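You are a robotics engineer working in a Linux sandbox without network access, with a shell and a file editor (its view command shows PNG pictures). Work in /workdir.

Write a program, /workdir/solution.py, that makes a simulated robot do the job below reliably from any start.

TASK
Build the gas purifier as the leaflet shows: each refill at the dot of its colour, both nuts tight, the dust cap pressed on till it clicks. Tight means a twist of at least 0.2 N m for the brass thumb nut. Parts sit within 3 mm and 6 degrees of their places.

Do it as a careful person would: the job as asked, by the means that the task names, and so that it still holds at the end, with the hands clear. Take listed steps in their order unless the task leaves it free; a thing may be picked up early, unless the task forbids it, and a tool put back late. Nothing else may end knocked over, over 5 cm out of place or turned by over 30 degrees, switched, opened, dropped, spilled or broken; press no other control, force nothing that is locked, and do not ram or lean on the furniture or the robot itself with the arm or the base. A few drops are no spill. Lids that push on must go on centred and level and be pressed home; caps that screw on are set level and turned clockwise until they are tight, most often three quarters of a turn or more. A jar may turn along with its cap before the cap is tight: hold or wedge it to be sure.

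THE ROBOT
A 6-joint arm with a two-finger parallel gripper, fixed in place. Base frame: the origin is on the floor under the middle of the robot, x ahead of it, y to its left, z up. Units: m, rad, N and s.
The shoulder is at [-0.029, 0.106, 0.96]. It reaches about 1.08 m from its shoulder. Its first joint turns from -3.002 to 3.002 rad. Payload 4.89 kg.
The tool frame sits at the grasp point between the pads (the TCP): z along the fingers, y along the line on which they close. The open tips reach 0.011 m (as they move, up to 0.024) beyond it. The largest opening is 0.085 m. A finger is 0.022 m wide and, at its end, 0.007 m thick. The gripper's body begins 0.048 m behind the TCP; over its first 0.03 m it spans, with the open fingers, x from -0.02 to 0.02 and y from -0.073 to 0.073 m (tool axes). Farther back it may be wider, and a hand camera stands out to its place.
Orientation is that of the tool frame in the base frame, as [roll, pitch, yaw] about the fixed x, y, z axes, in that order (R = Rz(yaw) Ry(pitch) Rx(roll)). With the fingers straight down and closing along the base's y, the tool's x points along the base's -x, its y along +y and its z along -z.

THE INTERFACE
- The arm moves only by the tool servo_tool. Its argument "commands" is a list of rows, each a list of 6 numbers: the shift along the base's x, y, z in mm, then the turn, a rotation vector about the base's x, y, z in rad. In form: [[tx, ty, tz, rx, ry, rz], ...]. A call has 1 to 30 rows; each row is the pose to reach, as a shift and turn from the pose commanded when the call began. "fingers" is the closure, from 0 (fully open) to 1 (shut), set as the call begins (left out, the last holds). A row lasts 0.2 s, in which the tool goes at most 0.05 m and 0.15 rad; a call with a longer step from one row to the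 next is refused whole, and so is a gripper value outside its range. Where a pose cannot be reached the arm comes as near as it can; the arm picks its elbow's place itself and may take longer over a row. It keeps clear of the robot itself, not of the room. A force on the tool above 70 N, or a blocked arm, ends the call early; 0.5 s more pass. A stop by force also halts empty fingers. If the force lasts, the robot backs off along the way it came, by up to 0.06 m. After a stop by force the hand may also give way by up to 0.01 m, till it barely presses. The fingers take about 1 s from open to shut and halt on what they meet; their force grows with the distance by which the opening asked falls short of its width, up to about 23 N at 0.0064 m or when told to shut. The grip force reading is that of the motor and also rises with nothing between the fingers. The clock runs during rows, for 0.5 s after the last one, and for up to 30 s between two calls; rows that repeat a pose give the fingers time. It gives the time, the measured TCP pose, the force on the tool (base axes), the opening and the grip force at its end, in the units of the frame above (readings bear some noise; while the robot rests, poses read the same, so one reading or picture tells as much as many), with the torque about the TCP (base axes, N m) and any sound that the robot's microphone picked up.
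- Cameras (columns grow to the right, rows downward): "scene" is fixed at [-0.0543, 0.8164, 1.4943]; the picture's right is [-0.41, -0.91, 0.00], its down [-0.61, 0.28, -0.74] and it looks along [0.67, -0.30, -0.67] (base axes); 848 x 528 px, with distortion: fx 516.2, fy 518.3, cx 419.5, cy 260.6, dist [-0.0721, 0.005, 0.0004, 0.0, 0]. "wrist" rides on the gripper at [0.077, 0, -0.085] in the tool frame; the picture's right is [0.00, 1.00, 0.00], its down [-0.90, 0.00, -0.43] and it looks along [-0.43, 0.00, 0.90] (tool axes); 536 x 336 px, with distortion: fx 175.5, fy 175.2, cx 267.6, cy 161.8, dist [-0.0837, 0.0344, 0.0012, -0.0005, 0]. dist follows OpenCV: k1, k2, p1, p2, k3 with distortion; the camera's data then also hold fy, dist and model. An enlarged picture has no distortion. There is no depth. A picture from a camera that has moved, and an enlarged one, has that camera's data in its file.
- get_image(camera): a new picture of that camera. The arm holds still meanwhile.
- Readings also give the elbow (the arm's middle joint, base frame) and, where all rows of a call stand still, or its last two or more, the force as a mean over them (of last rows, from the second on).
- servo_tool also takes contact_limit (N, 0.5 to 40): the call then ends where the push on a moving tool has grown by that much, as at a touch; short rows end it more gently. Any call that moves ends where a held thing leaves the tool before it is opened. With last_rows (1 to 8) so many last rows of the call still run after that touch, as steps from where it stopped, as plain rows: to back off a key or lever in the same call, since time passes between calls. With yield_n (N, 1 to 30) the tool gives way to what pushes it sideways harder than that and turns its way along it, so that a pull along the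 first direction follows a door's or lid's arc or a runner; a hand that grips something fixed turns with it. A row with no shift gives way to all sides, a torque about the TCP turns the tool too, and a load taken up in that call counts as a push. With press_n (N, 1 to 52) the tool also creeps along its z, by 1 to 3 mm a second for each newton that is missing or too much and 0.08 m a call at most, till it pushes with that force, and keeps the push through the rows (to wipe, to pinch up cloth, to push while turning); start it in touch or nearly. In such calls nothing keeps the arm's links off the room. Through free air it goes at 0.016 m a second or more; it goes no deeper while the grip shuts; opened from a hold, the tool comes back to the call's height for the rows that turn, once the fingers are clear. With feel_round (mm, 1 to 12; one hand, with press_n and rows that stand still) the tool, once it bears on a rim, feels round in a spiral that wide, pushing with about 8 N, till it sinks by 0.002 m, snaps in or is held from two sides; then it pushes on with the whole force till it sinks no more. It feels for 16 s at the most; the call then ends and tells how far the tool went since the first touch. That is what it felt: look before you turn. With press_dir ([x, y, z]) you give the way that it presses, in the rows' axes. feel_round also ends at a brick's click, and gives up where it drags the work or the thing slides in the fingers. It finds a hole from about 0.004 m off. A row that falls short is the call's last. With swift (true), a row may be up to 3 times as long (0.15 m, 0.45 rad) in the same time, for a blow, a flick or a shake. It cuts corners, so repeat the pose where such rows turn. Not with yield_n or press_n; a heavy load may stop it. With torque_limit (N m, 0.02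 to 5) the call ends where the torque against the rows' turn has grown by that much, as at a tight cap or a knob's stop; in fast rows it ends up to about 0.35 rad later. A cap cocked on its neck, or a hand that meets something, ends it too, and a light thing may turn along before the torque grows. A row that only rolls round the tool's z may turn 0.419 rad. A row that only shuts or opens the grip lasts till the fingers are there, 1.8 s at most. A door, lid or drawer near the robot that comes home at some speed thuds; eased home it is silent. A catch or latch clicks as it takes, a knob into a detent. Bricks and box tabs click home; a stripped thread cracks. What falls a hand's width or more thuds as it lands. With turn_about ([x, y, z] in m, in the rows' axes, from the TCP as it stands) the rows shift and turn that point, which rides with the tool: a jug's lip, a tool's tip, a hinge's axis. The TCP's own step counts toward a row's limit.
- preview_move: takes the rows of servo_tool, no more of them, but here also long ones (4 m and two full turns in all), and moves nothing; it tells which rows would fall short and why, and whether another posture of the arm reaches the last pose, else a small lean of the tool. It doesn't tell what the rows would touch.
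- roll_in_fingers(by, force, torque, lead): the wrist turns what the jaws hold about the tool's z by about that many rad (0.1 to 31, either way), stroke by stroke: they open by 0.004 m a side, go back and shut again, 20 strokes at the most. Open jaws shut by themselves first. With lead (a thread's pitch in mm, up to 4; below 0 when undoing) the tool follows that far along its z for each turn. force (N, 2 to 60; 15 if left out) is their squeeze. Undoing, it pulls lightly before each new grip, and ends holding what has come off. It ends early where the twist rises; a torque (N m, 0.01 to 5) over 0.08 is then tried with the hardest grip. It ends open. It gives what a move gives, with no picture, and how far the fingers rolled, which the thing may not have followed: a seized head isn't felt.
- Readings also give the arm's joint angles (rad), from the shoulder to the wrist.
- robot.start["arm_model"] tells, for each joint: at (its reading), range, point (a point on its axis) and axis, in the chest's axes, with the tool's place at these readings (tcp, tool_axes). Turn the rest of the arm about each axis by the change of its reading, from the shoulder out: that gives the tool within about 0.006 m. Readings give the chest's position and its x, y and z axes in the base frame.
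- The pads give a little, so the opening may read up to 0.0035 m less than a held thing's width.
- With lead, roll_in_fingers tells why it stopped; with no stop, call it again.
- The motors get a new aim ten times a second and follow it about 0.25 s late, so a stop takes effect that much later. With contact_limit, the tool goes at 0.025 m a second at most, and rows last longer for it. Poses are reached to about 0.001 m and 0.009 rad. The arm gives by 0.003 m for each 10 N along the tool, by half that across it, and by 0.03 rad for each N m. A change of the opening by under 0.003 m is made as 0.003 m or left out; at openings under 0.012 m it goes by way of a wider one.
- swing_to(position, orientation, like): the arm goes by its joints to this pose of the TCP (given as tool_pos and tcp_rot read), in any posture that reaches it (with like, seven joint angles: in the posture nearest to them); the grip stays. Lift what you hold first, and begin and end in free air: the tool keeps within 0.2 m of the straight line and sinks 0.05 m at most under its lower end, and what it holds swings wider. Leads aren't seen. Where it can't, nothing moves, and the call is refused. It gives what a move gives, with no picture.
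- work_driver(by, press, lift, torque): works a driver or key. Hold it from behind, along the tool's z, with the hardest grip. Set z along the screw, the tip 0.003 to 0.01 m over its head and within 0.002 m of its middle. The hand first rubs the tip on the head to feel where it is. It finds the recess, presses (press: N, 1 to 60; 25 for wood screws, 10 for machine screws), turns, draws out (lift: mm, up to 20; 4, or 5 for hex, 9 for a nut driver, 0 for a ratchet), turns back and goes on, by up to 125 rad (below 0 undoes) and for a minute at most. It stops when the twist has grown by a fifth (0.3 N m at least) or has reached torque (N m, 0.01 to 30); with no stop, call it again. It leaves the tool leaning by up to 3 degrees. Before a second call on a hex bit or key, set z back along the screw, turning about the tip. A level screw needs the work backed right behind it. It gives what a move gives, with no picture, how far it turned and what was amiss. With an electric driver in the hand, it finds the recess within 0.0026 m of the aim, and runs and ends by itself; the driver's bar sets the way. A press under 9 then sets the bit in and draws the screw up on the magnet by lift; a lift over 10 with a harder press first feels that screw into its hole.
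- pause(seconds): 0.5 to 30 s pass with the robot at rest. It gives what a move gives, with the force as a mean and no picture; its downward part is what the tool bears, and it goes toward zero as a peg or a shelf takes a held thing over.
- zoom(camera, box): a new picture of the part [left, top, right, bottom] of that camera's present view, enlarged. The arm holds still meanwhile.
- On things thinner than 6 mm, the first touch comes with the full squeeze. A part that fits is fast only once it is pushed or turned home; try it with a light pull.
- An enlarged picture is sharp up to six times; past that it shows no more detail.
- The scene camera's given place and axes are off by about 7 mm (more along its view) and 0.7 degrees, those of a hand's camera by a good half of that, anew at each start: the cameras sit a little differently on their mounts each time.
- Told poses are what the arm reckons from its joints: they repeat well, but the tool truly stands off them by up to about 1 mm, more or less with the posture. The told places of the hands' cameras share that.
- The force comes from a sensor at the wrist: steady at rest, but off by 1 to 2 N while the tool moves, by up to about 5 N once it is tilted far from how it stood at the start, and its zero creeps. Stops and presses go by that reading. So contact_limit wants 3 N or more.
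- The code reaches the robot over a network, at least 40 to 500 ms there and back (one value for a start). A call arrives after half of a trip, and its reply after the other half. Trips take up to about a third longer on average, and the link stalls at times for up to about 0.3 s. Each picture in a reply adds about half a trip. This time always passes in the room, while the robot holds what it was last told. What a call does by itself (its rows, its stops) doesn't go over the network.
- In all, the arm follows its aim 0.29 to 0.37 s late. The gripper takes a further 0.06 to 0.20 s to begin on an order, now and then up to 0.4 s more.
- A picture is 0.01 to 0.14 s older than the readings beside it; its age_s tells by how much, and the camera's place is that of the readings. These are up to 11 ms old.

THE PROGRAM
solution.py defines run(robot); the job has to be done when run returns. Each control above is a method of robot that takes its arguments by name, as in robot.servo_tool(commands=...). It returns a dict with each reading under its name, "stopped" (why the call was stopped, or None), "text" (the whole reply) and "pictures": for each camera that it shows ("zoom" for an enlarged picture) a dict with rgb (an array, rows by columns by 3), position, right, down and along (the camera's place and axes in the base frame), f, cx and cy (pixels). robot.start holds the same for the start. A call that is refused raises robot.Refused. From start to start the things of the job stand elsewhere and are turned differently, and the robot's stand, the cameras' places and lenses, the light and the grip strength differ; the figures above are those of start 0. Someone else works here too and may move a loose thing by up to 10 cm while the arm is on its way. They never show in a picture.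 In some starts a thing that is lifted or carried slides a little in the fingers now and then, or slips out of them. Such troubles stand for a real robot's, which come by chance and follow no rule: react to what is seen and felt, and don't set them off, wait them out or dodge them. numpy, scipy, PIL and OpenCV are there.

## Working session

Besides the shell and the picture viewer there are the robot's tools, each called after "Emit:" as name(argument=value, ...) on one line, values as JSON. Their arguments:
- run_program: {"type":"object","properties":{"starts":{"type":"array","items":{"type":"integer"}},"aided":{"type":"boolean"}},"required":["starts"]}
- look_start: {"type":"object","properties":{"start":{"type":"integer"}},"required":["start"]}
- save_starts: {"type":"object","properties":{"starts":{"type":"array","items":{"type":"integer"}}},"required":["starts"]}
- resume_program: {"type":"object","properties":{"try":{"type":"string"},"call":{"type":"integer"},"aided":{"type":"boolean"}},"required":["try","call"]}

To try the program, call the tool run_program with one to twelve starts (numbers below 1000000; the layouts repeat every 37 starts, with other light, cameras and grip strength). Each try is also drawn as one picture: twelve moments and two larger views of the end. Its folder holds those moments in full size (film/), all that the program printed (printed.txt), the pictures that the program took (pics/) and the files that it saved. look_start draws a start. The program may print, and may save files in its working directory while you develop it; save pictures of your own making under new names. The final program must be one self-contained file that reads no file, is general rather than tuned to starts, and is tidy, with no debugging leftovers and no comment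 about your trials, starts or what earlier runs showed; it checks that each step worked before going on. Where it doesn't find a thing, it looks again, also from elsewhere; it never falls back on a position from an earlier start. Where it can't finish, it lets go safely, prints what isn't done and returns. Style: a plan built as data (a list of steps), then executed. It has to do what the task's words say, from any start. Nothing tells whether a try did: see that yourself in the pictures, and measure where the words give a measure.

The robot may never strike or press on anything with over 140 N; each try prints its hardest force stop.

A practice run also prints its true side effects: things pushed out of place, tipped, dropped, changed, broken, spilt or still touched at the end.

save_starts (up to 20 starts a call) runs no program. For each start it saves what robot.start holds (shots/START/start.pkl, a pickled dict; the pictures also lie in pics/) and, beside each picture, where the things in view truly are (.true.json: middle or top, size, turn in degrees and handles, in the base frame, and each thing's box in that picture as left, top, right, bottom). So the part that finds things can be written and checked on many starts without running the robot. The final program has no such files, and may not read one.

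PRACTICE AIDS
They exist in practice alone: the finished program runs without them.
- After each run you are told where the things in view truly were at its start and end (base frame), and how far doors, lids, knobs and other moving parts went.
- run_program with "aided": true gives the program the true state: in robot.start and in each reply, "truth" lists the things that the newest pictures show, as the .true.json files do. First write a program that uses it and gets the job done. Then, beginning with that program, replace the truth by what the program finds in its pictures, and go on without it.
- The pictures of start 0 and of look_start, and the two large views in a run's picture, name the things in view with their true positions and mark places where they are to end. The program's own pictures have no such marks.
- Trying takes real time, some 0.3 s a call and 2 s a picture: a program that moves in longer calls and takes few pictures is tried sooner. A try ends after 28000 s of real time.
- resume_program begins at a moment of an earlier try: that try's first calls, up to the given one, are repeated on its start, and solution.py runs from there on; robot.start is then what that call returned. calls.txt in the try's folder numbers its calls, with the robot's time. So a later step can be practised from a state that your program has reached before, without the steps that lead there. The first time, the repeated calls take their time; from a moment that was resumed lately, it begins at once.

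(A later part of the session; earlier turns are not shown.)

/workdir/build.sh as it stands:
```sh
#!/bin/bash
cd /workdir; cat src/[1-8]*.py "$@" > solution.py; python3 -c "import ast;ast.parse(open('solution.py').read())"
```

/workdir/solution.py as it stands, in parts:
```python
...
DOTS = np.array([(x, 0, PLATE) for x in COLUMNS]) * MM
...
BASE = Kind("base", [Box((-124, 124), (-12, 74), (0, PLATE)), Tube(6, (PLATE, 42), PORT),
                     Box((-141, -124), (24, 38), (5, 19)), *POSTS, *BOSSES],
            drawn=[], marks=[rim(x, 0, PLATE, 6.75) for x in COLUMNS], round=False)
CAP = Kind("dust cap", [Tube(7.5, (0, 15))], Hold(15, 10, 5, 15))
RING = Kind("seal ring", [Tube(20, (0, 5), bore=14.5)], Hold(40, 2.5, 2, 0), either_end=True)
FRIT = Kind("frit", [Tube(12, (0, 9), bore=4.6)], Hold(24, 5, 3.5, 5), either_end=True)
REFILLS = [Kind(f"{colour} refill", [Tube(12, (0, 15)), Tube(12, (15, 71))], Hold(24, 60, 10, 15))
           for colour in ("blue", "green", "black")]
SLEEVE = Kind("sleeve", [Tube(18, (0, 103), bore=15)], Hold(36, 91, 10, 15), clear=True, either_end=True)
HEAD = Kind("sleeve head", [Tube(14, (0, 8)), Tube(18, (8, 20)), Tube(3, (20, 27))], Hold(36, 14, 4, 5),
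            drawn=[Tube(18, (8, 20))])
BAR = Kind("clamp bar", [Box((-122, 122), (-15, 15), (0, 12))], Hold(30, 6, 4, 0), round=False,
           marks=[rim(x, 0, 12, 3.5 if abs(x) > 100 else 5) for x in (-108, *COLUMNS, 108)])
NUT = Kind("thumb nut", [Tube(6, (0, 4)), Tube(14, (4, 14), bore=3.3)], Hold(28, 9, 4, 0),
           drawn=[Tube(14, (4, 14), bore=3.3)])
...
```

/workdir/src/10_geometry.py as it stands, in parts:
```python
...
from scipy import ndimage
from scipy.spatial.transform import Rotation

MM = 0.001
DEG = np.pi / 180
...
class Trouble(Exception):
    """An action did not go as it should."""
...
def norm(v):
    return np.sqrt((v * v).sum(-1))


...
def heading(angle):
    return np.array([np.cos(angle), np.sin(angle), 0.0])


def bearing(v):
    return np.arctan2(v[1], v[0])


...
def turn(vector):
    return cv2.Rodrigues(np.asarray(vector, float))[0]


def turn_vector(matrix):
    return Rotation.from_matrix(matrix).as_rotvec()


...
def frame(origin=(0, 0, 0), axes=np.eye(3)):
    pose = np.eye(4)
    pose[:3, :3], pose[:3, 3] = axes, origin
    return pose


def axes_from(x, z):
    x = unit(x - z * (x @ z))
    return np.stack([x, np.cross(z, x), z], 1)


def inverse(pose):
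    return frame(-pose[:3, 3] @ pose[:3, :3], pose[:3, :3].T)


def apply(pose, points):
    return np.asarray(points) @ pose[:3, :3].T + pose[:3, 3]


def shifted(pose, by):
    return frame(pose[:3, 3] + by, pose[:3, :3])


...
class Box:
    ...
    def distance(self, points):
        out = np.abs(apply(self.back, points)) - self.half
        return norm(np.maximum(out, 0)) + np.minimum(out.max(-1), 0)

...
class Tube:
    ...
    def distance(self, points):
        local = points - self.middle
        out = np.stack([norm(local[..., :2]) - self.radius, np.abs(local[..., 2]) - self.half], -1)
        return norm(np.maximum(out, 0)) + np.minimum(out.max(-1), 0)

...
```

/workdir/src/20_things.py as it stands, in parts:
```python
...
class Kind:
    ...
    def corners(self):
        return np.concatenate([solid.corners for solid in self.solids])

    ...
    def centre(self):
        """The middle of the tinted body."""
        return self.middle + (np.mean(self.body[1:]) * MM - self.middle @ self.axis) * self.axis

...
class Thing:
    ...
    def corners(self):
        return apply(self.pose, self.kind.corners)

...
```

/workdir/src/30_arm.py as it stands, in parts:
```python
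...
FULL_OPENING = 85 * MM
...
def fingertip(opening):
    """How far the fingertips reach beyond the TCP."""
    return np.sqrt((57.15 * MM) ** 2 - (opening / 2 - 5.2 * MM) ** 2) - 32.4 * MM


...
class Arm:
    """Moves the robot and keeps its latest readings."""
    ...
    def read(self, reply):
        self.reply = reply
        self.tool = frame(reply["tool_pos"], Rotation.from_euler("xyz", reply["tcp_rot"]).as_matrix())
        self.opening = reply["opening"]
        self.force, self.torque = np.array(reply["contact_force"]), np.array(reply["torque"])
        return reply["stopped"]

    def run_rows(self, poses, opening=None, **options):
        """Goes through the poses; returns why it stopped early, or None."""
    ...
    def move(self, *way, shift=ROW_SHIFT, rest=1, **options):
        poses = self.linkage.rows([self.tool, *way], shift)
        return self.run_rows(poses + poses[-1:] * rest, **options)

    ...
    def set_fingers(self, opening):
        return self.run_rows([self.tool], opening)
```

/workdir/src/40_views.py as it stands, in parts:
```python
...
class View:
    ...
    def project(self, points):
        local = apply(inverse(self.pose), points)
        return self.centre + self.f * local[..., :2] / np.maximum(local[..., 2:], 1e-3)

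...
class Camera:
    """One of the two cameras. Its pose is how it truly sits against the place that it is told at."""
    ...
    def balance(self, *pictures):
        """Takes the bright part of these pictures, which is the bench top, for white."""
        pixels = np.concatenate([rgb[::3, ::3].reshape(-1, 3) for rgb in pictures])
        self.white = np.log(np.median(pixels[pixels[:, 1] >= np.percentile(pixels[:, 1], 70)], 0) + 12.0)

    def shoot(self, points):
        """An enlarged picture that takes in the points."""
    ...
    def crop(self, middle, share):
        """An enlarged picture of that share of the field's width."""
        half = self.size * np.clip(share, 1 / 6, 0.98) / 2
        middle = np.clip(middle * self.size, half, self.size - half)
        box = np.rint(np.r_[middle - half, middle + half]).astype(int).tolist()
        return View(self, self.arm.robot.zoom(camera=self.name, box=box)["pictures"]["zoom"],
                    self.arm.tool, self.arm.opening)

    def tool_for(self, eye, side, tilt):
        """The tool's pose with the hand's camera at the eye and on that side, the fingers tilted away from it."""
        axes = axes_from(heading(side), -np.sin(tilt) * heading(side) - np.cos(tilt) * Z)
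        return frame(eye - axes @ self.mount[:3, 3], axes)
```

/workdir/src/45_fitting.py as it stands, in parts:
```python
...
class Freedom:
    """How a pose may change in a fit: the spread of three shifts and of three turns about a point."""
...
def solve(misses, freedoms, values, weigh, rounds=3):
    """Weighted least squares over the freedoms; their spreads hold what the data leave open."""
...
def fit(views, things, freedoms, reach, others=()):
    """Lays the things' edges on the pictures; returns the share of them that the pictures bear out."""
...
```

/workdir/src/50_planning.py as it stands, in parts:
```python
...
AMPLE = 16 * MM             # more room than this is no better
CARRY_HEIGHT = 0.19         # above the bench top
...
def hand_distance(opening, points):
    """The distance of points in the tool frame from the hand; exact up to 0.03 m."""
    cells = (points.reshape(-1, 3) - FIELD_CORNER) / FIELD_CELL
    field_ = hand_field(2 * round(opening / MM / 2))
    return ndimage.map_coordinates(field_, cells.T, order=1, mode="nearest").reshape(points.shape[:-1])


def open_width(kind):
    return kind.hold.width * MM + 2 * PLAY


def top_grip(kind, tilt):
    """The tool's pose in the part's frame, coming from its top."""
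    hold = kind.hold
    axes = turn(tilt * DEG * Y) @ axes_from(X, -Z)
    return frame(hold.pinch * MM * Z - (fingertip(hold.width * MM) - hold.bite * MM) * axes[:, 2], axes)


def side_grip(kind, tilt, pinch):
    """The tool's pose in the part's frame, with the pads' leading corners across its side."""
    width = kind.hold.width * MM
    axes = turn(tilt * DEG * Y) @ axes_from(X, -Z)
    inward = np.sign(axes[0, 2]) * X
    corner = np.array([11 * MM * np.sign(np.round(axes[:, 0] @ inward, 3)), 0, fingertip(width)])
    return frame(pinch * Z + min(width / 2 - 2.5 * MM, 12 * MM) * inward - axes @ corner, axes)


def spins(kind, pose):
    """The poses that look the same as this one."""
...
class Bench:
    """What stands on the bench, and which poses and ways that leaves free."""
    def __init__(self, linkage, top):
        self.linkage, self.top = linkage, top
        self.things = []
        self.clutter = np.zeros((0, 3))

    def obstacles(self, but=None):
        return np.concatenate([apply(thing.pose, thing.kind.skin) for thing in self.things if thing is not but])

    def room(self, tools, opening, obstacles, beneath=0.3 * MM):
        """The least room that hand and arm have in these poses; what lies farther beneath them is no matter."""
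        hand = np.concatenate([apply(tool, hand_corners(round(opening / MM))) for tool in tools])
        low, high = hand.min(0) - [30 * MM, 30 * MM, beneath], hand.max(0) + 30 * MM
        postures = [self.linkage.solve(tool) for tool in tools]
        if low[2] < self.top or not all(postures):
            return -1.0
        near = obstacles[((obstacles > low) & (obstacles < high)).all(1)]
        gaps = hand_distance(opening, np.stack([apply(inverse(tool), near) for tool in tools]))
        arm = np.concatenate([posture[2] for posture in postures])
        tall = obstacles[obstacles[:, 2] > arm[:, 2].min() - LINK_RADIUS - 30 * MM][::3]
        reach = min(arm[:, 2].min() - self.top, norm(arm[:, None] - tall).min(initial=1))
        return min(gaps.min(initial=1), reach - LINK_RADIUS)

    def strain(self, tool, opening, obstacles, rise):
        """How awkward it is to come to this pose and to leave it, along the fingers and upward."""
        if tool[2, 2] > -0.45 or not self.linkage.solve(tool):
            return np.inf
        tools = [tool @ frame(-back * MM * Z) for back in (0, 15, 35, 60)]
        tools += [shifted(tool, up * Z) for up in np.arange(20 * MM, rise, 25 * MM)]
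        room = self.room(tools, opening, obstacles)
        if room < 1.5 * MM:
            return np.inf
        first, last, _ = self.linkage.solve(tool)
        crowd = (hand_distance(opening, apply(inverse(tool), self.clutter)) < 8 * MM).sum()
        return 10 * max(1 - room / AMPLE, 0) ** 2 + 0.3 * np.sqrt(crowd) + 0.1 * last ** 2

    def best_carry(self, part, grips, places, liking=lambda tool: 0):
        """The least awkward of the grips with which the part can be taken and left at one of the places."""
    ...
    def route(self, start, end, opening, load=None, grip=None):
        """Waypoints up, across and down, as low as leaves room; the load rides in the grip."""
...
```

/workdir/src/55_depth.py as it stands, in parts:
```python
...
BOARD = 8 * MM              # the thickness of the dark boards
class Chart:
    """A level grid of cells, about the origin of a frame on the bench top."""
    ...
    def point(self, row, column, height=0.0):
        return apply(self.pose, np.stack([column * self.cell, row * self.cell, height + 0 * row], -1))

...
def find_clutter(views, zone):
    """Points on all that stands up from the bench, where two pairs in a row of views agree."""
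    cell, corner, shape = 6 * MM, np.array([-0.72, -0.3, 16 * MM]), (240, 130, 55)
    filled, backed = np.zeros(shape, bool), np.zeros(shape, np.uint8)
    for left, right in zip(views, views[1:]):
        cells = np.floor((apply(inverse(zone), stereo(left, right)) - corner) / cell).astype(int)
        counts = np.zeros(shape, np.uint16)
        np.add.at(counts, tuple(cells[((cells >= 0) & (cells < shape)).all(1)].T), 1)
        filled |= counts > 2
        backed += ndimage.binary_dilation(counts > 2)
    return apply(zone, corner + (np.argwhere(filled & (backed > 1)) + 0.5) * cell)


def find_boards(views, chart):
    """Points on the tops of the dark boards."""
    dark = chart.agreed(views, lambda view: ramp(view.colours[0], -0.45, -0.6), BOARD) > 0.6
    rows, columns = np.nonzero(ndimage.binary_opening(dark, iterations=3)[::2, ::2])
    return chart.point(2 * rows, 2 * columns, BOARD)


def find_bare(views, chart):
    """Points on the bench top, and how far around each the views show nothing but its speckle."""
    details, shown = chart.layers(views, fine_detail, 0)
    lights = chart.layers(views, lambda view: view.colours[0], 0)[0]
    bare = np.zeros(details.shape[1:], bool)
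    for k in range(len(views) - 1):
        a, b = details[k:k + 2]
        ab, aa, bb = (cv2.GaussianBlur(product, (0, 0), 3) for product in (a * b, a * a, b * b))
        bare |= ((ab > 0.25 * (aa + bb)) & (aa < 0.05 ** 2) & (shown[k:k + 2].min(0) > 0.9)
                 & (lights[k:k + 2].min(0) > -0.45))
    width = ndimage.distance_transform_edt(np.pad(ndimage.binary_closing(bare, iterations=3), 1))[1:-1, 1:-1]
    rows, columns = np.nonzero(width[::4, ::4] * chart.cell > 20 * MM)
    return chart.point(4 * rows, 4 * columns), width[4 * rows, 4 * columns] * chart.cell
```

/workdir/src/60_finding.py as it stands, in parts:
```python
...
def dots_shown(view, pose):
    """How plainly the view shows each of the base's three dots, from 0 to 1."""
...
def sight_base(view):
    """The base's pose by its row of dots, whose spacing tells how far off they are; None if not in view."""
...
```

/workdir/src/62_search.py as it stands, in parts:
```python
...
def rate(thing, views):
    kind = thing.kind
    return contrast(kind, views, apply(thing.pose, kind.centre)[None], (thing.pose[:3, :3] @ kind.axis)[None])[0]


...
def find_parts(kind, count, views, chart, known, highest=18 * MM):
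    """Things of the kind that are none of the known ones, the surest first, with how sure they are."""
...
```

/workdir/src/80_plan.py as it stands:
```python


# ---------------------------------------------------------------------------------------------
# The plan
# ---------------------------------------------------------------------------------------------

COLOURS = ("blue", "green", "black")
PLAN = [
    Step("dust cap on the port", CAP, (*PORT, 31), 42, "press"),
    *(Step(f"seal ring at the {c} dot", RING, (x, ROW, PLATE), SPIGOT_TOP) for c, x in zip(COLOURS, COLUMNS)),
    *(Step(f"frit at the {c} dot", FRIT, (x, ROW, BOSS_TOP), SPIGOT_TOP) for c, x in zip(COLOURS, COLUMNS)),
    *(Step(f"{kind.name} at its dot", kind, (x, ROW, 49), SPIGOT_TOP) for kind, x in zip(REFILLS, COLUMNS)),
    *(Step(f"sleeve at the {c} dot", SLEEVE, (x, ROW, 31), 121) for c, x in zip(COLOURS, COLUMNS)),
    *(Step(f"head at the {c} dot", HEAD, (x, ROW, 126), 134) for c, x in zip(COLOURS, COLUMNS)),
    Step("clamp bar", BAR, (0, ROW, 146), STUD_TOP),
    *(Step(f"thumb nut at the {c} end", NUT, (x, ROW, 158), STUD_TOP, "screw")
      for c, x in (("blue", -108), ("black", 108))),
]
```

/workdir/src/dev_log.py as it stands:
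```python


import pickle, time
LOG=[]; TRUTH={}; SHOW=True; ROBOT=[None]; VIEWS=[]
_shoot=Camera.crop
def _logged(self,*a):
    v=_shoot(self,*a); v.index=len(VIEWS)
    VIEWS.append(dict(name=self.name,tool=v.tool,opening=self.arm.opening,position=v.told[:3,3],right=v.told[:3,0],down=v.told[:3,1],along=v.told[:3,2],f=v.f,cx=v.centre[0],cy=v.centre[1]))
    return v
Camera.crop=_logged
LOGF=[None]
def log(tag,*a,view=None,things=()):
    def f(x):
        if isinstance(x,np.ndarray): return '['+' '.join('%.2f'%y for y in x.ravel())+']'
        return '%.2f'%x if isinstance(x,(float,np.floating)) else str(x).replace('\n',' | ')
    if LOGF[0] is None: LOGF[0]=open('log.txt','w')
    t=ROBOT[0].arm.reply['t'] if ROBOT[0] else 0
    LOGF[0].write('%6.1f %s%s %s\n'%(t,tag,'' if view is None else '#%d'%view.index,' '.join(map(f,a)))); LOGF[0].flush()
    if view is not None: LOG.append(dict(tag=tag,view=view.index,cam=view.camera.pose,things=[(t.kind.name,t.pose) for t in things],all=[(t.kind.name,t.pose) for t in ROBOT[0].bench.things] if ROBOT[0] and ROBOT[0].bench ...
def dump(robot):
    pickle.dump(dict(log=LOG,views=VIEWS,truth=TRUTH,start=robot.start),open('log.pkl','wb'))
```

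View /workdir/start0/pics/000_scene.png

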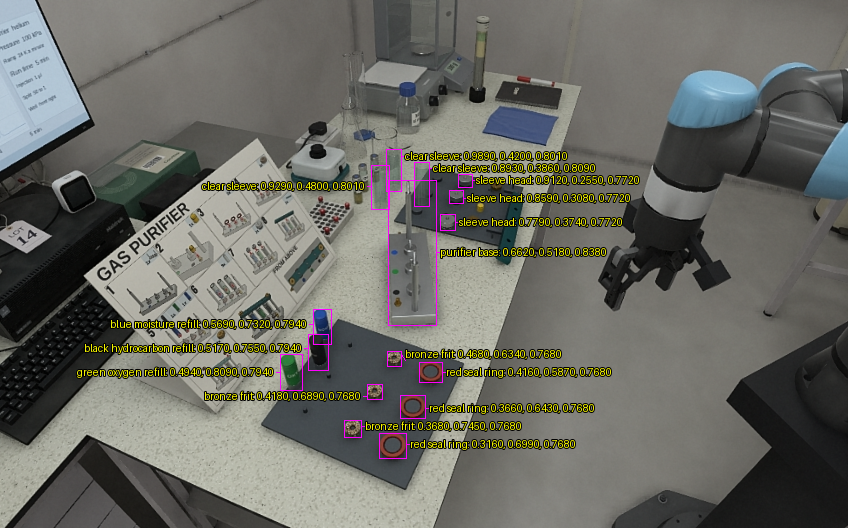

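```bash
cd /workdir && python3 - <<'EOF'
import re
p='src/50_planning.py'; s=open(p).read()
s=s.replace('''def side_grip(kind, tilt, pinch):
    """The tool's pose in the part's frame, with the pads' leading corners across its side."""
    width = kind.hold.width * MM
    axes = turn(tilt * DEG * Y) @ axes_from(X, -Z)
    inward = np.sign(axes[0, 2]) * X
    corner = np.array([11 * MM * np.sign(np.round(axes[:, 0] @ inward, 3)), 0, fingertip(width)])
    return frame(pinch * Z + min(width / 2 - 2.5 * MM, 12 * MM) * inward - axes @ corner, axes)
''','''def side_grip(kind, tilt, pinch, bite):
    """The tool's pose in the part's frame, with the pads' leading corners past its axis by the bite."""
    axes = turn(tilt * DEG * Y) @ axes_from(X, -Z)
    inward = np.sign(axes[0, 2]) * X
    corner = np.array([11 * MM * np.sign(np.round(axes[:, 0] @ inward, 3)), 0, fingertip(kind.hold.width * MM)])
    return frame(pinch * Z + bite * inward - axes @ corner, axes)


def top_grips(kind, most):
    """Grips from the part's top that lean by so many degrees at most, each with its cost."""
    return [(top_grip(kind, tilt), (tilt / 12) ** 2) for tilt in np.arange(-most, most + 1, 5)]


def side_grips(kind, tilts):
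    """Grips across the part's side, each with its cost."""
    deepest, length = min(kind.hold.width / 2 - 2.5, 12) * MM, (kind.body[2] - kind.body[1]) * MM
    return [(side_grip(kind, side * tilt, kind.centre[2] + along * length, share * deepest),
             abs(tilt - tilts[0]) / 15 + 4 * abs(along) + 4 * (1 - share))
            for tilt in tilts for side in (-1, 1) for along in (0, 0.2, -0.2) for share in (1, 0.55)]
''')
s=s.replace('''        self.things = []
        self.clutter = np.zeros((0, 3))

    def obstacles(self, but=None):
        return np.concatenate([apply(thing.pose, thing.kind.skin) for thing in self.things if thing is not but])
''','''        self.things = []
        self.clutter = self.boards = self.bare = np.zeros((0, 3))

    def add(self, thing):
        """Takes the thing in, and with it the points that were seen on it."""
        def apart(points, gap):
            return points[thing.kind.distance(apply(inverse(thing.pose), points)) > gap]

        self.things.append(thing)
        self.clutter, self.boards = apart(self.clutter, 13 * MM), apart(self.boards, 0)

    def obstacles(self, but=None):
        skins = [apply(thing.pose, thing.kind.skin) for thing in self.things if thing is not but]
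        return np.concatenate([self.clutter, self.boards, *skins])

    def free_spots(self, part):
        """A few bare places within easy reach, the roomiest and nearest to the part first."""
        obstacles, spots, found = self.obstacles(part), self.bare, []
        gaps = KDTree(obstacles[obstacles[:, 2] > self.top + 1.5 * BOARD, :2]).query(spots[:, :2])[0]
        costs = (np.maximum(0.1 - gaps, 0) + 0.08 * norm(spots - part.middle)
                 + np.maximum(np.abs(norm((spots - self.linkage.root)[:, :2]) - 0.65) - 0.15, 0))
        for spot in spots[np.argsort(costs)]:
            if len(found) < 4 and all(norm(spot - other) > 0.08 for other in found):
                found.append(spot)
        return found
''')
s=s.replace('''        first, last, _ = self.linkage.solve(tool)
        crowd = (hand_distance(opening, apply(inverse(tool), self.clutter)) < 8 * MM).sum()
        return 10 * max(1 - room / AMPLE, 0) ** 2 + 0.3 * np.sqrt(crowd) + 0.1 * last ** 2
''','''        return 10 * max(1 - room / AMPLE, 0) ** 2 + 0.1 * self.linkage.solve(tool)[1] ** 2
''')
open(p,'w').write(s)
p='src/10_geometry.py'; s=open(p).read()
s=s.replace("from scipy.spatial.transform","from scipy.spatial import KDTree\nfrom scipy.spatial.transform")
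open(p,'w').write(s)
p='src/55_depth.py'; s=open(p).read()
s=s.replace("(240, 130, 55)","(240, 130, 46)")
s=s.replace('''    return apply(zone, corner + (np.argwhere(filled & (backed > 1)) + 0.5) * cell)
''','''    labels = ndimage.label(filled & (backed > 1), np.ones((3, 3, 3)))[0]
    solid = (labels > 0) & (np.bincount(labels.ravel())[labels] >= 8)
    return apply(zone, corner + (np.argwhere(solid) + 0.5) * cell)
''')
s=s.replace('''    """Points on the bench top, and how far around each the views show nothing but its speckle."""''','''    """Points on the bench top around which the views show nothing but its speckle."""''')
s=s.replace('''    rows, columns = np.nonzero(width[::4, ::4] * chart.cell > 20 * MM)
    return chart.point(4 * rows, 4 * columns), width[4 * rows, 4 * columns] * chart.cell
''','''    rows, columns = np.nonzero(width[::4, ::4] * chart.cell > 35 * MM)
    return chart.point(4 * rows, 4 * columns)
''')
open(p,'w').write(s)
EOF
cat > src/65_scout.py <<'EOF'


# ---------------------------------------------------------------------------------------------
# Looking over the bench
# ---------------------------------------------------------------------------------------------

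STOCK = ((BAR, 1), (RING, 3), (CAP, 1), (NUT, 2), (FRIT, 3), *((kind, 1) for kind in REFILLS), (HEAD, 3), (SLEEVE, 3))
SWEEP_HEIGHT, LOOK_HEIGHT = 0.42, 0.30


def padded(points, by):
    return np.concatenate([points + by * step for step in (X, -X, Y, -Y)])


class Scout:
    """Finds the base and the parts, and takes the arm about among them."""

    def __init__(self, robot):
        self.robot, self.arm = robot, Arm(robot)
        self.wrist, self.scene = Camera(self.arm, "wrist"), Camera(self.arm, "scene")
        self.bench = self.base = self.load = self.grip = None

    def go(self, *way, **options):
        stopped = self.arm.move(*way, **options)
        if stopped:
            raise Trouble(stopped)

    def travel(self, tool, opening=None):
        self.go(*self.bench.route(self.arm.tool, tool, max(self.arm.opening, opening or 0), self.load, self.grip),
                opening=opening)

    def zone(self, point):
        """A frame at the point whose y leads away from the robot."""
        return frame(point, axes_from(np.cross(point - self.arm.linkage.root, Z), Z))

    def station(self, zone, eye, tilt):
        """The tool's pose with its camera at a place in the zone, on the robot's side."""
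        return self.wrist.tool_for(apply(zone, eye), bearing(-zone[:3, 1]), tilt)

    def rise_to(self, tool):
        """Goes to a pose high over the bench, and never lower on the way than it is."""
        self.go(shifted(self.arm.tool, max(tool[2, 3] - self.arm.tool[2, 3], 0) * Z), tool, rest=2)

    def sightings(self):
        """Pictures in which to seek the base: the scene camera's, then the hand's from along the bench."""
        tiles = [np.array([x, y]) for y in (0.5, 0.75, 0.25) for x in (0.5, 0.25, 0.75)]
        yield self.scene.crop(tiles[0], 1)
        for tile in tiles:
            yield self.scene.crop(tile, 0.5)
        root = self.arm.linkage.root
        ahead = bearing(apply(self.scene.mount, Z) - root)
        for aside in (0, 25, -25, 50, -50):
            zone = self.zone(root + 0.7 * heading(ahead + aside * DEG))
            self.rise_to(self.station(zone, (0, -0.08, 0.22), 0))
            for tile in tiles[0], tiles[6]:
                view = self.wrist.crop(tile, 0.5)
                self.wrist.balance(view.rgb)
                yield view

    def find_base(self):
        for view in self.sightings():
            pose = sight_base(view)
            log("sight", pose is not None, view=view)
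            if pose is not None:
                return Thing(BASE, pose)
        raise Trouble("the base is nowhere to be seen")

    def calibrate(self):
        """Finds how the hand's camera sits, and just where the base stands, from five sides of its dots."""
        base, dot = self.base, apply(self.base.pose, DOTS[1])
        home = bearing(self.arm.linkage.root - dot)
        tools = [frame(dot + 0.24 * Z, axes_from(heading(home + side * DEG), -Z)) for side in (110, 0, -110)]
        for side, lean in (home - 60 * DEG, 40 * DEG), (home + 40 * DEG, -2 * DEG):
            eye = dot + 0.36 * (np.sin(lean) * heading(side) + np.cos(lean) * Z)
            tools.append(self.wrist.tool_for(eye, side, lean - 25 * DEG))
        self.rise_to(tools[0])
        view = self.wrist.shoot(padded(apply(base.pose, DOTS), 0.09))
        self.wrist.balance(view.rgb)
        pose = sight_base(view)
        log("first", pose is not None, view=view)
        base.pose = base.pose if pose is None else pose
        views = []
        for tool in tools:
            self.go(tool, rest=2)
            views.append(self.wrist.shoot(padded(apply(base.pose, DOTS), 25 * MM)))
            log("calview", view=views[-1])
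        seen = [(view, view.project(apply(pose, DOTS[:2])))
                for view, pose in zip(views, map(sight_base, views)) if pose is not None]
        if len(seen) < 2:
            raise Trouble("the hand's camera does not show the base's dots")

        def freedoms():
            return [Freedom(self.wrist, (0.005,) * 3 + (0.01,) * 3, np.zeros(3)),
                    Freedom(base, (0.02, 0.02, 0.02, 0, 0, 0.1), base.middle)]

        solve(lambda: np.concatenate([(view.project(apply(base.pose, DOTS[:2])) - at).ravel() for view, at in seen]),
              freedoms(), np.zeros(10), lambda miss: 1 / (1 + (miss / 5) ** 2), 6)
        share = fit(views, [base], freedoms(), 1.5 * MM)
        log("cal", share, base.pose[2, 3] / MM, self.wrist.pose[:3, 3] / MM, turn_vector(self.wrist.pose[:3, :3]) / MM, view=views[0], things=[base])
        if share < 0.4:
            raise Trouble("the views of the base's dots do not agree")

    def sweep(self, highest=18 * MM):
        """Looks along the bench in two rows, and maps what stands on it and all the loose parts."""
        bench, near, far = self.bench, [], []
        zone = self.zone(np.r_[self.base.middle[:2], bench.top])
        self.rise_to(self.station(zone, (-0.4, -0.16, SWEEP_HEIGHT), 0))
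        for along in np.linspace(-0.4, 0.4, 5):
            self.go(self.station(zone, (along, -0.16, SWEEP_HEIGHT), 0))
            near.append(self.wrist.crop(np.array([0.5, 0.31]), 0.6))
            log("near", view=near[-1])
        for along in np.linspace(0.44, -0.44, 9):
            self.go(self.station(zone, (along, -0.06, SWEEP_HEIGHT), 18 * DEG))
            far.append(self.wrist.crop(np.array([0.5, 0.38]), 0.55))
            log("far", view=far[-1])
        views, chart = near + far, Chart(zone, (0.62, 0.33))
        self.wrist.balance(*(view.rgb for view in views))
        bench.clutter, bench.boards, bench.bare = find_clutter(far, zone), find_boards(views, chart), find_bare(views, chart)
        fixed, bench.things = [thing for thing in bench.things if thing is self.base or thing.built_in], []
        for thing in fixed:
            bench.add(thing)
        for kind, count in STOCK:
            count -= sum(thing.kind is kind for thing in fixed)
            for sureness, thing in find_parts(kind, count, views, chart, bench.things, highest)[:count]:
                log("found", kind.name, sureness, thing.middle / MM, np.arccos(thing.pose[2, 2]) / DEG)
                bench.add(thing)

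    def survey(self):
        self.base = self.find_base()
        self.calibrate()
        self.bench = Bench(self.arm.linkage, self.base.pose[2, 3])
        self.bench.add(self.base)
        self.sweep()

    def look_round(self, points):
        """Three pictures of the points, from well apart."""
        middle, views, obstacles = points.mean(0), [], self.bench.obstacles()
        zone = self.zone(np.r_[middle[:2], self.bench.top])
        first = np.sign(apply(inverse(zone), self.arm.tool[:3, 3])[0]) or 1
        for aside, back in (0.11 * first, 0.02), (0, 0.17), (-0.11 * first, 0.02):
            height = max(LOOK_HEIGHT, middle[2] - self.bench.top + 0.2)
            tools = (self.station(zone, (aside, -back - more, height + up),
                                  max(np.arctan((back + more) / (height + up)) - 12 * DEG, 0))
                     for up in (0, 0.08) for more in (0, 0.05, -0.05, 0.1, -0.1, 0.15, 0.2))
            tool = next((t for t in tools if self.bench.room([t], FULL_OPENING, obstacles, AMPLE) > AMPLE), None)
            if tool is not None:
                self.travel(tool, FULL_OPENING)
                views.append(self.wrist.shoot(points))
                log("round", view=views[-1])
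        return views

    def seek(self, kind, middle, radius, highest):
        """The loose part of the kind, new to the map, that is seen within the radius of a point; or None."""
        views = self.look_round(padded(middle + np.array([-Z, Z]) * kind.height / 2, radius))
        chart = Chart(frame(np.r_[middle[:2], self.bench.top]), (radius, radius))
        found = find_parts(kind, 1, views, chart, self.bench.things, highest) if len(views) > 1 else []
        for sureness, thing in found[:1]:
            log("seek", kind.name, sureness, thing.note, (thing.middle - middle) / MM, (thing.corners[:, 2].min() - self.bench.top) / MM, np.arccos(thing.pose[2, 2]) / DEG, view=views[1], things=[thing])
            self.bench.add(thing)
            return thing
        log("seek", kind.name, "not found")
        return None
EOF
cat > src/70_builder.py <<'EOF'


# ---------------------------------------------------------------------------------------------
# Handling the parts
# ---------------------------------------------------------------------------------------------

@dataclass(frozen=True)
class Step:
    """A part and its seat on the base, in mm."""
    title: str
    kind: Kind
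    seat: tuple
    entry: float            # the height at which it first meets what it goes on
    finish: str = "lay"


class Builder(Scout):
    def settle(self, tool):
        for _ in range(3):
            self.go(tool, shift=15 * MM)
            miss = inverse(tool) @ self.arm.tool
            log("settle", miss[:3, 3] / MM, turn_vector(miss[:3, :3]) / MM)
            if norm(miss[:2, 3]) < 0.25 * MM and norm(turn_vector(miss[:3, :3])) < 0.004:
                return

    def check_base(self):
        base = self.base
        view = self.wrist.shoot(padded(apply(base.pose, DOTS), 15 * MM))
        before = base.pose
        if self.load:
            self.load.pose = self.arm.tool @ inverse(self.grip)
        share = fit([view], [base], [Freedom(base, (0.003, 0.003, 0.0005, 0, 0, 0.03), base.middle)], 2.5 * MM, self.bench.things)
        log("base", share, dots_shown(view, base.pose), (inverse(before) @ base.pose)[:3, 3] / MM, bearing((inverse(before) @ base.pose)[:3, 0]) / MM, view=view, things=[base])
        if share < 0.4:
            base.pose = before
        for thing in self.bench.things:
            if thing.built_in:
                thing.pose = base.pose @ inverse(before) @ thing.pose

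    def measure_load(self):
        part, tool = self.load, self.arm.tool
        part.pose = before = tool @ inverse(self.grip)
        view = self.wrist.shoot(padded(part.corners, 6 * MM))
        about = tool[:3, 3] + (fingertip(self.arm.opening) - 5 * MM) * tool[:3, 2]
        axes = tool[:3, :3]
        share = fit([view], [part], [Freedom(part, (0.002, 0.001, 0.0005, 0.01, 0.02, 0.01), about, axes, axes)], 2 * MM)
        self.grip = inverse(part.pose) @ tool
        log("load", share, (part.pose - before)[:3, 3] @ axes / MM, turn_vector(part.pose[:3, :3] @ before[:3, :3].T) @ axes / MM, self.arm.opening / MM, view=view, things=[part])

    def pick(self, part, carry):
        opening = open_width(part.kind)
        part.pose = carry.taken
        tool = part.pose @ carry.grip
        deep = min(fingertip(opening) - apply(inverse(tool), part.corners)[:, 2].min(), 30 * MM)
        self.travel(tool @ frame(-(deep + 20 * MM) * Z), opening)
        view = self.wrist.shoot(padded(part.corners, 10 * MM))
        spread = (0.003, 0.003, 0.0005, 0, 0, 0 if part.kind.round and abs(part.pose[2, 2]) > 0.9 else 0.03)
        share = fit([view], [part], [Freedom(part, spread, part.middle)], 3 * MM, self.bench.things)
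        log("part", share, rate(part, [view]), (part.pose - carry.taken)[:3, 3] / MM, (part.corners[:, 2].min() - self.bench.top) / MM, view=view, things=[part])
        tool = part.pose @ carry.grip
        self.go(tool @ frame(-(deep + 4 * MM) * Z), rest=0)
        stopped = self.arm.move(tool, shift=4 * MM, contact_limit=5)
        log("down", stopped, (inverse(tool) @ self.arm.tool)[:3, 3] / MM)
        hold = part.kind.hold
        self.arm.set_fingers((hold.width - hold.squeeze) * MM)
        log("grip", self.arm.opening / MM, self.arm.reply["grasp_force"], self.arm.force)
        if abs(self.arm.opening / MM - hold.width) > 0.3 * hold.width:
            raise Trouble("the fingers did not close on the part")
        self.load, self.grip = part, inverse(part.pose) @ self.arm.tool
        self.go(shifted(self.arm.tool, 20 * MM * Z), shift=8 * MM)
        self.measure_load()

    def let_go(self):
        part = self.load
        part.pose = self.arm.tool @ inverse(self.grip)
        self.arm.set_fingers(open_width(part.kind))
        self.load = None
        self.go(self.arm.tool @ frame(-45 * MM * Z), shift=20 * MM)

    def choose(self, kind):
        part = next(thing for thing in self.bench.things if thing.kind is kind and not thing.built_in)
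        self.bench.things.remove(part)
        found = self.seek(kind, part.middle, kind.extent + 25 * MM, 18 * MM)
        if not found:
            raise Trouble("not found")
        return found

    def build_in(self, step):
        part = self.choose(step.kind)
        seat = frame(np.array(step.seat) * MM)
        places = [pose for pose in spins(part.kind, self.base.pose @ seat) if pose[2, 2] > 0]
        carry = self.bench.best_carry(part, top_grips(part.kind, part.kind.hold.tilt), places, lambda tool: 1.5 * (1 + tool[:3, 0] @ self.base.pose[:3, 1]))
        if not carry:
            raise Trouble("no grip")
        seat = inverse(self.base.pose) @ carry.left
        log("carry", carry.cost, np.arcsin(carry.grip[0, 2]) / DEG, bearing((seat @ carry.grip)[:3, 0]) / DEG)
        self.pick(part, carry)

        def at(height):
            return shifted(self.base.pose @ seat, (height - step.seat[2]) * MM * Z) @ self.grip

        def off():
            return (inverse(self.base.pose @ frame(seat[:3, 3])) @ self.arm.tool @ inverse(self.grip))[:3, 3] / MM

        self.travel(at(CARRY_HEIGHT / MM))
        self.check_base()
        self.go(at(step.entry + 12))
        self.measure_load()
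        self.check_base()
        self.settle(at(step.entry + 3))
        stopped = self.arm.move(at(step.seat[2] - 3), shift=2 * MM, contact_limit=4)
        log("insert", stopped, off(), self.arm.force, self.arm.torque, self.arm.reply["text"])
        if step.finish == "press":
            for force in (15, 25, 35):
                self.arm.run_rows([self.arm.tool] * 8, press_n=force, press_dir=[0, 0, -1])
                log("press", off(), self.arm.reply["text"])
                if "click" in self.arm.reply["text"]:
                    break
        if step.finish == "screw":
            for _ in range(4):
                self.arm.read(self.robot.roll_in_fingers(by=31, lead=1.0, torque=0.28))
                log("roll", off(), self.arm.reply["text"])
                if self.arm.reply["stopped"]:
                    break
        else:
            self.measure_load()
        self.let_go()
        part.built_in = True
        view = self.wrist.shoot(padded(part.corners, 10 * MM))
        share = fit([view], [part], [Freedom(part, (0.002, 0.002, 0.002, 0.02, 0.02, 0 if part.kind.round else 0.02), part.middle)], 2 * MM, self.bench.things)
        log("check", share, rate(part, [view]), (inverse(self.base.pose @ frame(seat[:3, 3])) @ part.pose)[:3, 3] / MM, view=view, things=[part])
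EOF
sed -i 's/RING, (x, ROW, PLATE), SPIGOT_TOP)/RING, (x, ROW, PLATE), BOSS_TOP)/' src/80_plan.py
cat > src/dev_run.py <<'EOF'

def run(robot):
    B=ROBOT[0]=Builder(robot)
    try:
        B.survey()
        for step in PLAN:
            log('STEP',step.title)
            B.build_in(step)
    except Exception as e:
        import traceback; traceback.print_exc(); log('ERROR',repr(e))
    dump(robot)
EOF
python3 - <<'EOF'
p='/workdir/src/dev_log.py'; s=open(p).read()
s=s.replace("start=robot.start)","start=robot.start,white=ROBOT[0].wrist.white)")
open(p,'w').write(s)
EOF
./build.sh src/dev_log.py src/dev_run.py; cat runs/011_start3/calls.txt | head -20; python3 -c "
import pickle; D=pickle.load(open('runs/011_start3/log.pkl','rb')); print(D['start']['text']); print(D['start'].keys())"
```

```text
1 0.3 s zoom
2 1.8 s servo_tool
3 7.3 s servo_tool
4 7.5 s zoom
5 8.0 s zoom
6 10.1 s servo_tool
7 10.4 s zoom
8 12.6 s servo_tool
9 12.9 s zoom
10 15.7 s servo_tool
11 16.0 s zoom
12 20.1 s servo_tool
13 20.4 s zoom
14 23.5 s servo_tool
15 23.8 s zoom
16 26.0 s servo_tool
17 26.2 s zoom
18 28.6 s servo_tool
19 28.8 s zoom
20 31.0 s servo_tool
t: 0.0
tool_pos: [0.5105, 0.0011, 1.01]
tcp_rot: [-3.141, 0.002, -3.141]
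contact_force: [0.0, 0.0, 0.0]
torque: [0.0, 0.0, 0.0]
opening: 0.0851
grasp_force: 0.0
joint angles: [-0.3, -0.093, 0.0, 2.005, 1.913, 1.571, -0.3]
elbow: [0.0238, 0.0179, 1.383]
chest position: [-0.0, -0.0, 0.9599]
chest axes: [[1.0, 0.0004, 0.0], [-0.0004, 1.0, 0.0], [0.0, 0.0, 1.0]]
dict_keys(['stopped', 'text', 't', 'tool_pos', 'tcp_rot', 'contact_force', 'torque', 'opening', 'grasp_force', 'joint angles', 'elbow', 'chest position', 'chest axes', 'pictures', 'arm_model'])
```

Emit:
run_program(starts=[0,1,2,4], aided=true)

```text
start 0: the program ran to its end; ended at 149 s after 83 calls; force stops 0; side effects: none; picture: runs/012_start0/film.png
truly, at the start (base frame, m): purifier base middle [0.662, 0.518, 0.838], turned 160.0 degrees; red seal ring middle [0.316, 0.699, 0.768], turned -48.0 degrees; bronze frit middle [0.368, 0.745, 0.768], turned -48.0 degrees; blue moisture refill middle [0.569, 0.732, 0.794], turned -38.0 degrees; clear sleeve middle [0.893, 0.386, 0.809], turned 33.0 degrees; sleeve head middle [0.779, 0.374, 0.772], turned 81.0 degrees; red seal ring middle [0.366, 0.643, 0.768], turned -48.0 degrees; bronze frit middle [0.418, 0.689, 0.768], turned -48.0 degrees; green oxygen refill middle [0.494, 0.809, 0.794], turned -31.0 degrees; clear sleeve middle [0.989, 0.42, 0.801], turned 163.0 degrees; sleeve head middle [0.859, 0.308, 0.772], turned -45.0 degrees; red seal ring middle [0.416, 0.587, 0.768], turned -48.0 degrees; bronze frit middle [0.468, 0.634, 0.768], turned -48.0 degrees; black hydrocarbon refill middle [0.517, 0.755, 0.794], turned 144.0 degrees; clear sleeve middle [0.929, 0.48, 0.801], turned -27.0 degrees; sleeve head middle [0.912, 0.255, 0.772], turned -45.0 degrees
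truly, at the end (base frame, m): purifier base middle [0.662, 0.518, 0.838], turned 160.0 degrees; red seal ring middle [0.317, 0.697, 0.768], turned -48.0 degrees; bronze frit middle [0.369, 0.745, 0.768], turned -48.0 degrees; blue moisture refill middle [0.57, 0.732, 0.794], turned -38.0 degrees; clear sleeve middle [0.893, 0.386, 0.809], turned 33.0 degrees; sleeve head middle [0.779, 0.374, 0.772], turned 81.0 degrees; red seal ring middle [0.366, 0.642, 0.77], turned -52.0 degrees; bronze frit middle [0.419, 0.689, 0.768], turned -48.0 degrees; green oxygen refill middle [0.494, 0.808, 0.794], turned -30.0 degrees; clear sleeve middle [0.989, 0.42, 0.801], turned 163.0 degrees; sleeve head middle [0.859, 0.308, 0.772], turned -45.0 degrees; red seal ring middle [0.417, 0.586, 0.768], turned -48.0 degrees; bronze frit middle [0.469, 0.633, 0.768], turned -48.0 degrees; black hydrocarbon refill middle [0.517, 0.755, 0.794], turned 144.0 degrees; clear sleeve middle [0.929, 0.48, 0.801], turned -27.0 degrees; sleeve head middle [0.912, 0.255, 0.772], turned -45.0 degrees
Traceback (most recent call last):
  File "solution.py", line 1544, in run
    B.build_in(step)
    ~~~~~~~~~~^^^^^^
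  File "solution.py", line 1463, in build_in
    self.pick(part, carry)
    ~~~~~~~~~^^^^^^^^^^^^^
  File "solution.py", line 1436, in pick
    self.go(shifted(self.arm.tool, 20 * MM * Z), shift=8 * MM)
    ~~~~~~~^^^^^^^^^^^^^^^^^^^^^^^^^^^^^^^^^^^^^^^^^^^^^^^^^^^
  File "solution.py", line 1230, in go
    raise Trouble(stopped)
<run_path>.Trouble: stopped in row 4: the held thing left the tool; the commanded pose is now the measured one

start 1: the program ran to its end; ended at 149 s after 83 calls; force stops 1, the hardest at 70 N; side effects: none; picture: runs/012_start1/film.png
truly, at the start (base frame, m): purifier base middle [0.61, 0.444, 0.838], turned 62.0 degrees; red seal ring middle [0.29, 0.66, 0.768], turned -46.0 degrees; bronze frit middle [0.34, 0.709, 0.768], turned -46.0 degrees; blue moisture refill middle [0.527, 0.649, 0.794], turned 17.0 degrees; clear sleeve middle [0.781, 0.565, 0.801], turned -138.0 degrees; sleeve head middle [0.771, 0.325, 0.772], turned -45.0 degrees; red seal ring middle [0.342, 0.606, 0.768], turned -46.0 degrees; bronze frit middle [0.393, 0.655, 0.768], turned -46.0 degrees; green oxygen refill middle [0.463, 0.77, 0.794], turned 170.0 degrees; clear sleeve middle [0.964, 0.375, 0.801], turned -93.0 degrees; sleeve head middle [0.824, 0.272, 0.772], turned -45.0 degrees; red seal ring middle [0.395, 0.552, 0.768], turned -46.0 degrees; bronze frit middle [0.445, 0.601, 0.768], turned -46.0 degrees; black hydrocarbon refill middle [0.48, 0.711, 0.794], turned -70.0 degrees; clear sleeve middle [0.919, 0.302, 0.809], turned 71.0 degrees; sleeve head middle [0.877, 0.219, 0.772], turned -45.0 degrees
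truly, at the end (base frame, m): purifier base middle [0.61, 0.444, 0.838], turned 62.0 degrees; red seal ring middle [0.287, 0.662, 0.769], turned -46.0 degrees; bronze frit middle [0.34, 0.708, 0.768], turned -46.0 degrees; blue moisture refill middle [0.527, 0.649, 0.794], turned 17.0 degrees; clear sleeve middle [0.781, 0.565, 0.801], turned -138.0 degrees; sleeve head middle [0.771, 0.325, 0.772], turned -45.0 degrees; red seal ring middle [0.343, 0.606, 0.768], turned -46.0 degrees; bronze frit middle [0.393, 0.655, 0.768], turned -46.0 degrees; green oxygen refill middle [0.463, 0.77, 0.794], turned 171.0 degrees; clear sleeve middle [0.964, 0.375, 0.801], turned -93.0 degrees; sleeve head middle [0.824, 0.272, 0.772], turned -45.0 degrees; red seal ring middle [0.395, 0.552, 0.768], turned -46.0 degrees; bronze frit middle [0.445, 0.601, 0.768], turned -46.0 degrees; black hydrocarbon refill middle [0.48, 0.711, 0.794], turned -70.0 degrees; clear sleeve middle [0.919, 0.302, 0.809], turned 71.0 degrees; sleeve head middle [0.877, 0.219, 0.772], turned -45.0 degrees
Traceback (most recent call last):
  File "solution.py", line 1544, in run
    B.build_in(step)
    ~~~~~~~~~~^^^^^^
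  File "solution.py", line 1463, in build_in
    self.pick(part, carry)
    ~~~~~~~~~^^^^^^^^^^^^^
  File "solution.py", line 1436, in pick
    self.go(shifted(self.arm.tool, 20 * MM * Z), shift=8 * MM)
    ~~~~~~~^^^^^^^^^^^^^^^^^^^^^^^^^^^^^^^^^^^^^^^^^^^^^^^^^^^
  File "solution.py", line 1230, in go
    raise Trouble(stopped)
<run_path>.Trouble: stopped in row 4: the held thing left the tool; the commanded pose is now the measured one

start 2: the program ran to its end; ended at 148 s after 83 calls; force stops 0; side effects: none; picture: runs/012_start2/film.png
truly, at the start (base frame, m): purifier base middle [0.656, 0.51, 0.838], turned -65.0 degrees; red seal ring middle [0.331, 0.699, 0.768], turned -45.0 degrees; bronze frit middle [0.38, 0.749, 0.768], turned -45.0 degrees; blue moisture refill middle [0.55, 0.706, 0.794], turned -45.0 degrees; clear sleeve middle [0.98, 0.431, 0.801], turned -121.0 degrees; sleeve head middle [0.802, 0.398, 0.772], turned -118.0 degrees; red seal ring middle [0.384, 0.646, 0.768], turned -45.0 degrees; bronze frit middle [0.433, 0.695, 0.768], turned -45.0 degrees; green oxygen refill middle [0.468, 0.822, 0.794], turned -36.0 degrees; clear sleeve middle [0.806, 0.541, 0.801], turned 76.0 degrees; sleeve head middle [0.859, 0.308, 0.772], turned -45.0 degrees; red seal ring middle [0.437, 0.593, 0.768], turned -45.0 degrees; bronze frit middle [0.486, 0.642, 0.768], turned -45.0 degrees; black hydrocarbon refill middle [0.509, 0.778, 0.794], turned 168.0 degrees; clear sleeve middle [0.936, 0.32, 0.809], turned -101.0 degrees; sleeve head middle [0.912, 0.255, 0.772], turned -45.0 degrees
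truly, at the end (base frame, m): purifier base middle [0.656, 0.51, 0.838], turned -65.0 degrees; red seal ring middle [0.332, 0.698, 0.768], turned -45.0 degrees; bronze frit middle [0.381, 0.748, 0.768], turned -45.0 degrees; blue moisture refill middle [0.551, 0.706, 0.794], turned -45.0 degrees; clear sleeve middle [0.98, 0.431, 0.801], turned -121.0 degrees; sleeve head middle [0.802, 0.398, 0.772], turned -118.0 degrees; red seal ring middle [0.381, 0.647, 0.77], turned -47.0 degrees; bronze frit middle [0.434, 0.695, 0.768], turned -45.0 degrees; green oxygen refill middle [0.468, 0.821, 0.794], turned -36.0 degrees; clear sleeve middle [0.806, 0.541, 0.801], turned 76.0 degrees; sleeve head middle [0.859, 0.308, 0.772], turned -45.0 degrees; red seal ring middle [0.438, 0.592, 0.768], turned -45.0 degrees; bronze frit middle [0.487, 0.642, 0.768], turned -45.0 degrees; black hydrocarbon refill middle [0.509, 0.778, 0.794], turned 169.0 degrees; clear sleeve middle [0.936, 0.32, 0.809], turned -101.0 degrees; sleeve head middle [0.912, 0.255, 0.772], turned -45.0 degrees
Traceback (most recent call last):
  File "solution.py", line 1544, in run
    B.build_in(step)
    ~~~~~~~~~~^^^^^^
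  File "solution.py", line 1463, in build_in
    self.pick(part, carry)
    ~~~~~~~~~^^^^^^^^^^^^^
  File "solution.py", line 1436, in pick
    self.go(shifted(self.arm.tool, 20 * MM * Z), shift=8 * MM)
    ~~~~~~~^^^^^^^^^^^^^^^^^^^^^^^^^^^^^^^^^^^^^^^^^^^^^^^^^^^
  File "solution.py", line 1230, in go
    raise Trouble(stopped)
<run_path>.Trouble: stopped in row 3: the held thing left the tool; the commanded pose is now the measured one

start 4: the program ran to its end; ended at 166 s after 83 calls; force stops 0; side effects: none; picture: runs/012_start4/film.png
truly, at the start (base frame, m): purifier base middle [0.52, 0.537, 0.838], turned 68.0 degrees; red seal ring middle [0.214, 0.728, 0.768], turned -47.0 degrees; bronze frit middle [0.265, 0.776, 0.768], turned -47.0 degrees; blue moisture refill middle [0.472, 0.739, 0.794], turned 176.0 degrees; clear sleeve middle [0.735, 0.592, 0.801], turned 8.0 degrees; sleeve head middle [0.7, 0.396, 0.772], turned -45.0 degrees; red seal ring middle [0.266, 0.673, 0.768], turned -47.0 degrees; bronze frit middle [0.316, 0.722, 0.768], turned -47.0 degrees; green oxygen refill middle [0.29, 0.946, 0.786], turned 86.0 degrees; clear sleeve middle [0.902, 0.39, 0.801], turned 156.0 degrees; sleeve head middle [0.753, 0.343, 0.772], turned -45.0 degrees; red seal ring middle [0.317, 0.619, 0.768], turned -47.0 degrees; bronze frit middle [0.368, 0.667, 0.768], turned -47.0 degrees; black hydrocarbon refill middle [0.426, 0.813, 0.794], turned 161.0 degrees; clear sleeve middle [0.749, 0.481, 0.809], turned 126.0 degrees; sleeve head middle [0.806, 0.29, 0.772], turned -45.0 degrees
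truly, at the end (base frame, m): purifier base middle [0.52, 0.537, 0.838], turned 68.0 degrees; red seal ring middle [0.213, 0.729, 0.768], turned -47.0 degrees; bronze frit middle [0.264, 0.777, 0.768], turned -47.0 degrees; blue moisture refill middle [0.471, 0.738, 0.794], turned 176.0 degrees; clear sleeve middle [0.735, 0.592, 0.801], turned 8.0 degrees; sleeve head middle [0.7, 0.396, 0.772], turned -45.0 degrees; red seal ring middle [0.264, 0.674, 0.768], turned -47.0 degrees; bronze frit middle [0.315, 0.722, 0.768], turned -47.0 degrees; green oxygen refill middle [0.29, 0.946, 0.786], turned 86.0 degrees; clear sleeve middle [0.902, 0.39, 0.801], turned 156.0 degrees; sleeve head middle [0.753, 0.343, 0.772], turned -45.0 degrees; red seal ring middle [0.321, 0.615, 0.768], turned -50.0 degrees; bronze frit middle [0.367, 0.667, 0.768], turned -47.0 degrees; black hydrocarbon refill middle [0.426, 0.813, 0.794], turned 160.0 degrees; clear sleeve middle [0.749, 0.481, 0.809], turned 126.0 degrees; sleeve head middle [0.806, 0.29, 0.772], turned -45.0 degrees
Traceback (most recent call last):
  File "solution.py", line 1544, in run
    B.build_in(step)
    ~~~~~~~~~~^^^^^^
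  File "solution.py", line 1463, in build_in
    self.pick(part, carry)
    ~~~~~~~~~^^^^^^^^^^^^^
  File "solution.py", line 1436, in pick
    self.go(shifted(self.arm.tool, 20 * MM * Z), shift=8 * MM)
    ~~~~~~~^^^^^^^^^^^^^^^^^^^^^^^^^^^^^^^^^^^^^^^^^^^^^^^^^^^
  File "solution.py", line 1230, in go
    raise Trouble(stopped)
<run_path>.Trouble: stopped in row 4: the held thing left the tool; the commanded pose is now the measured one
```

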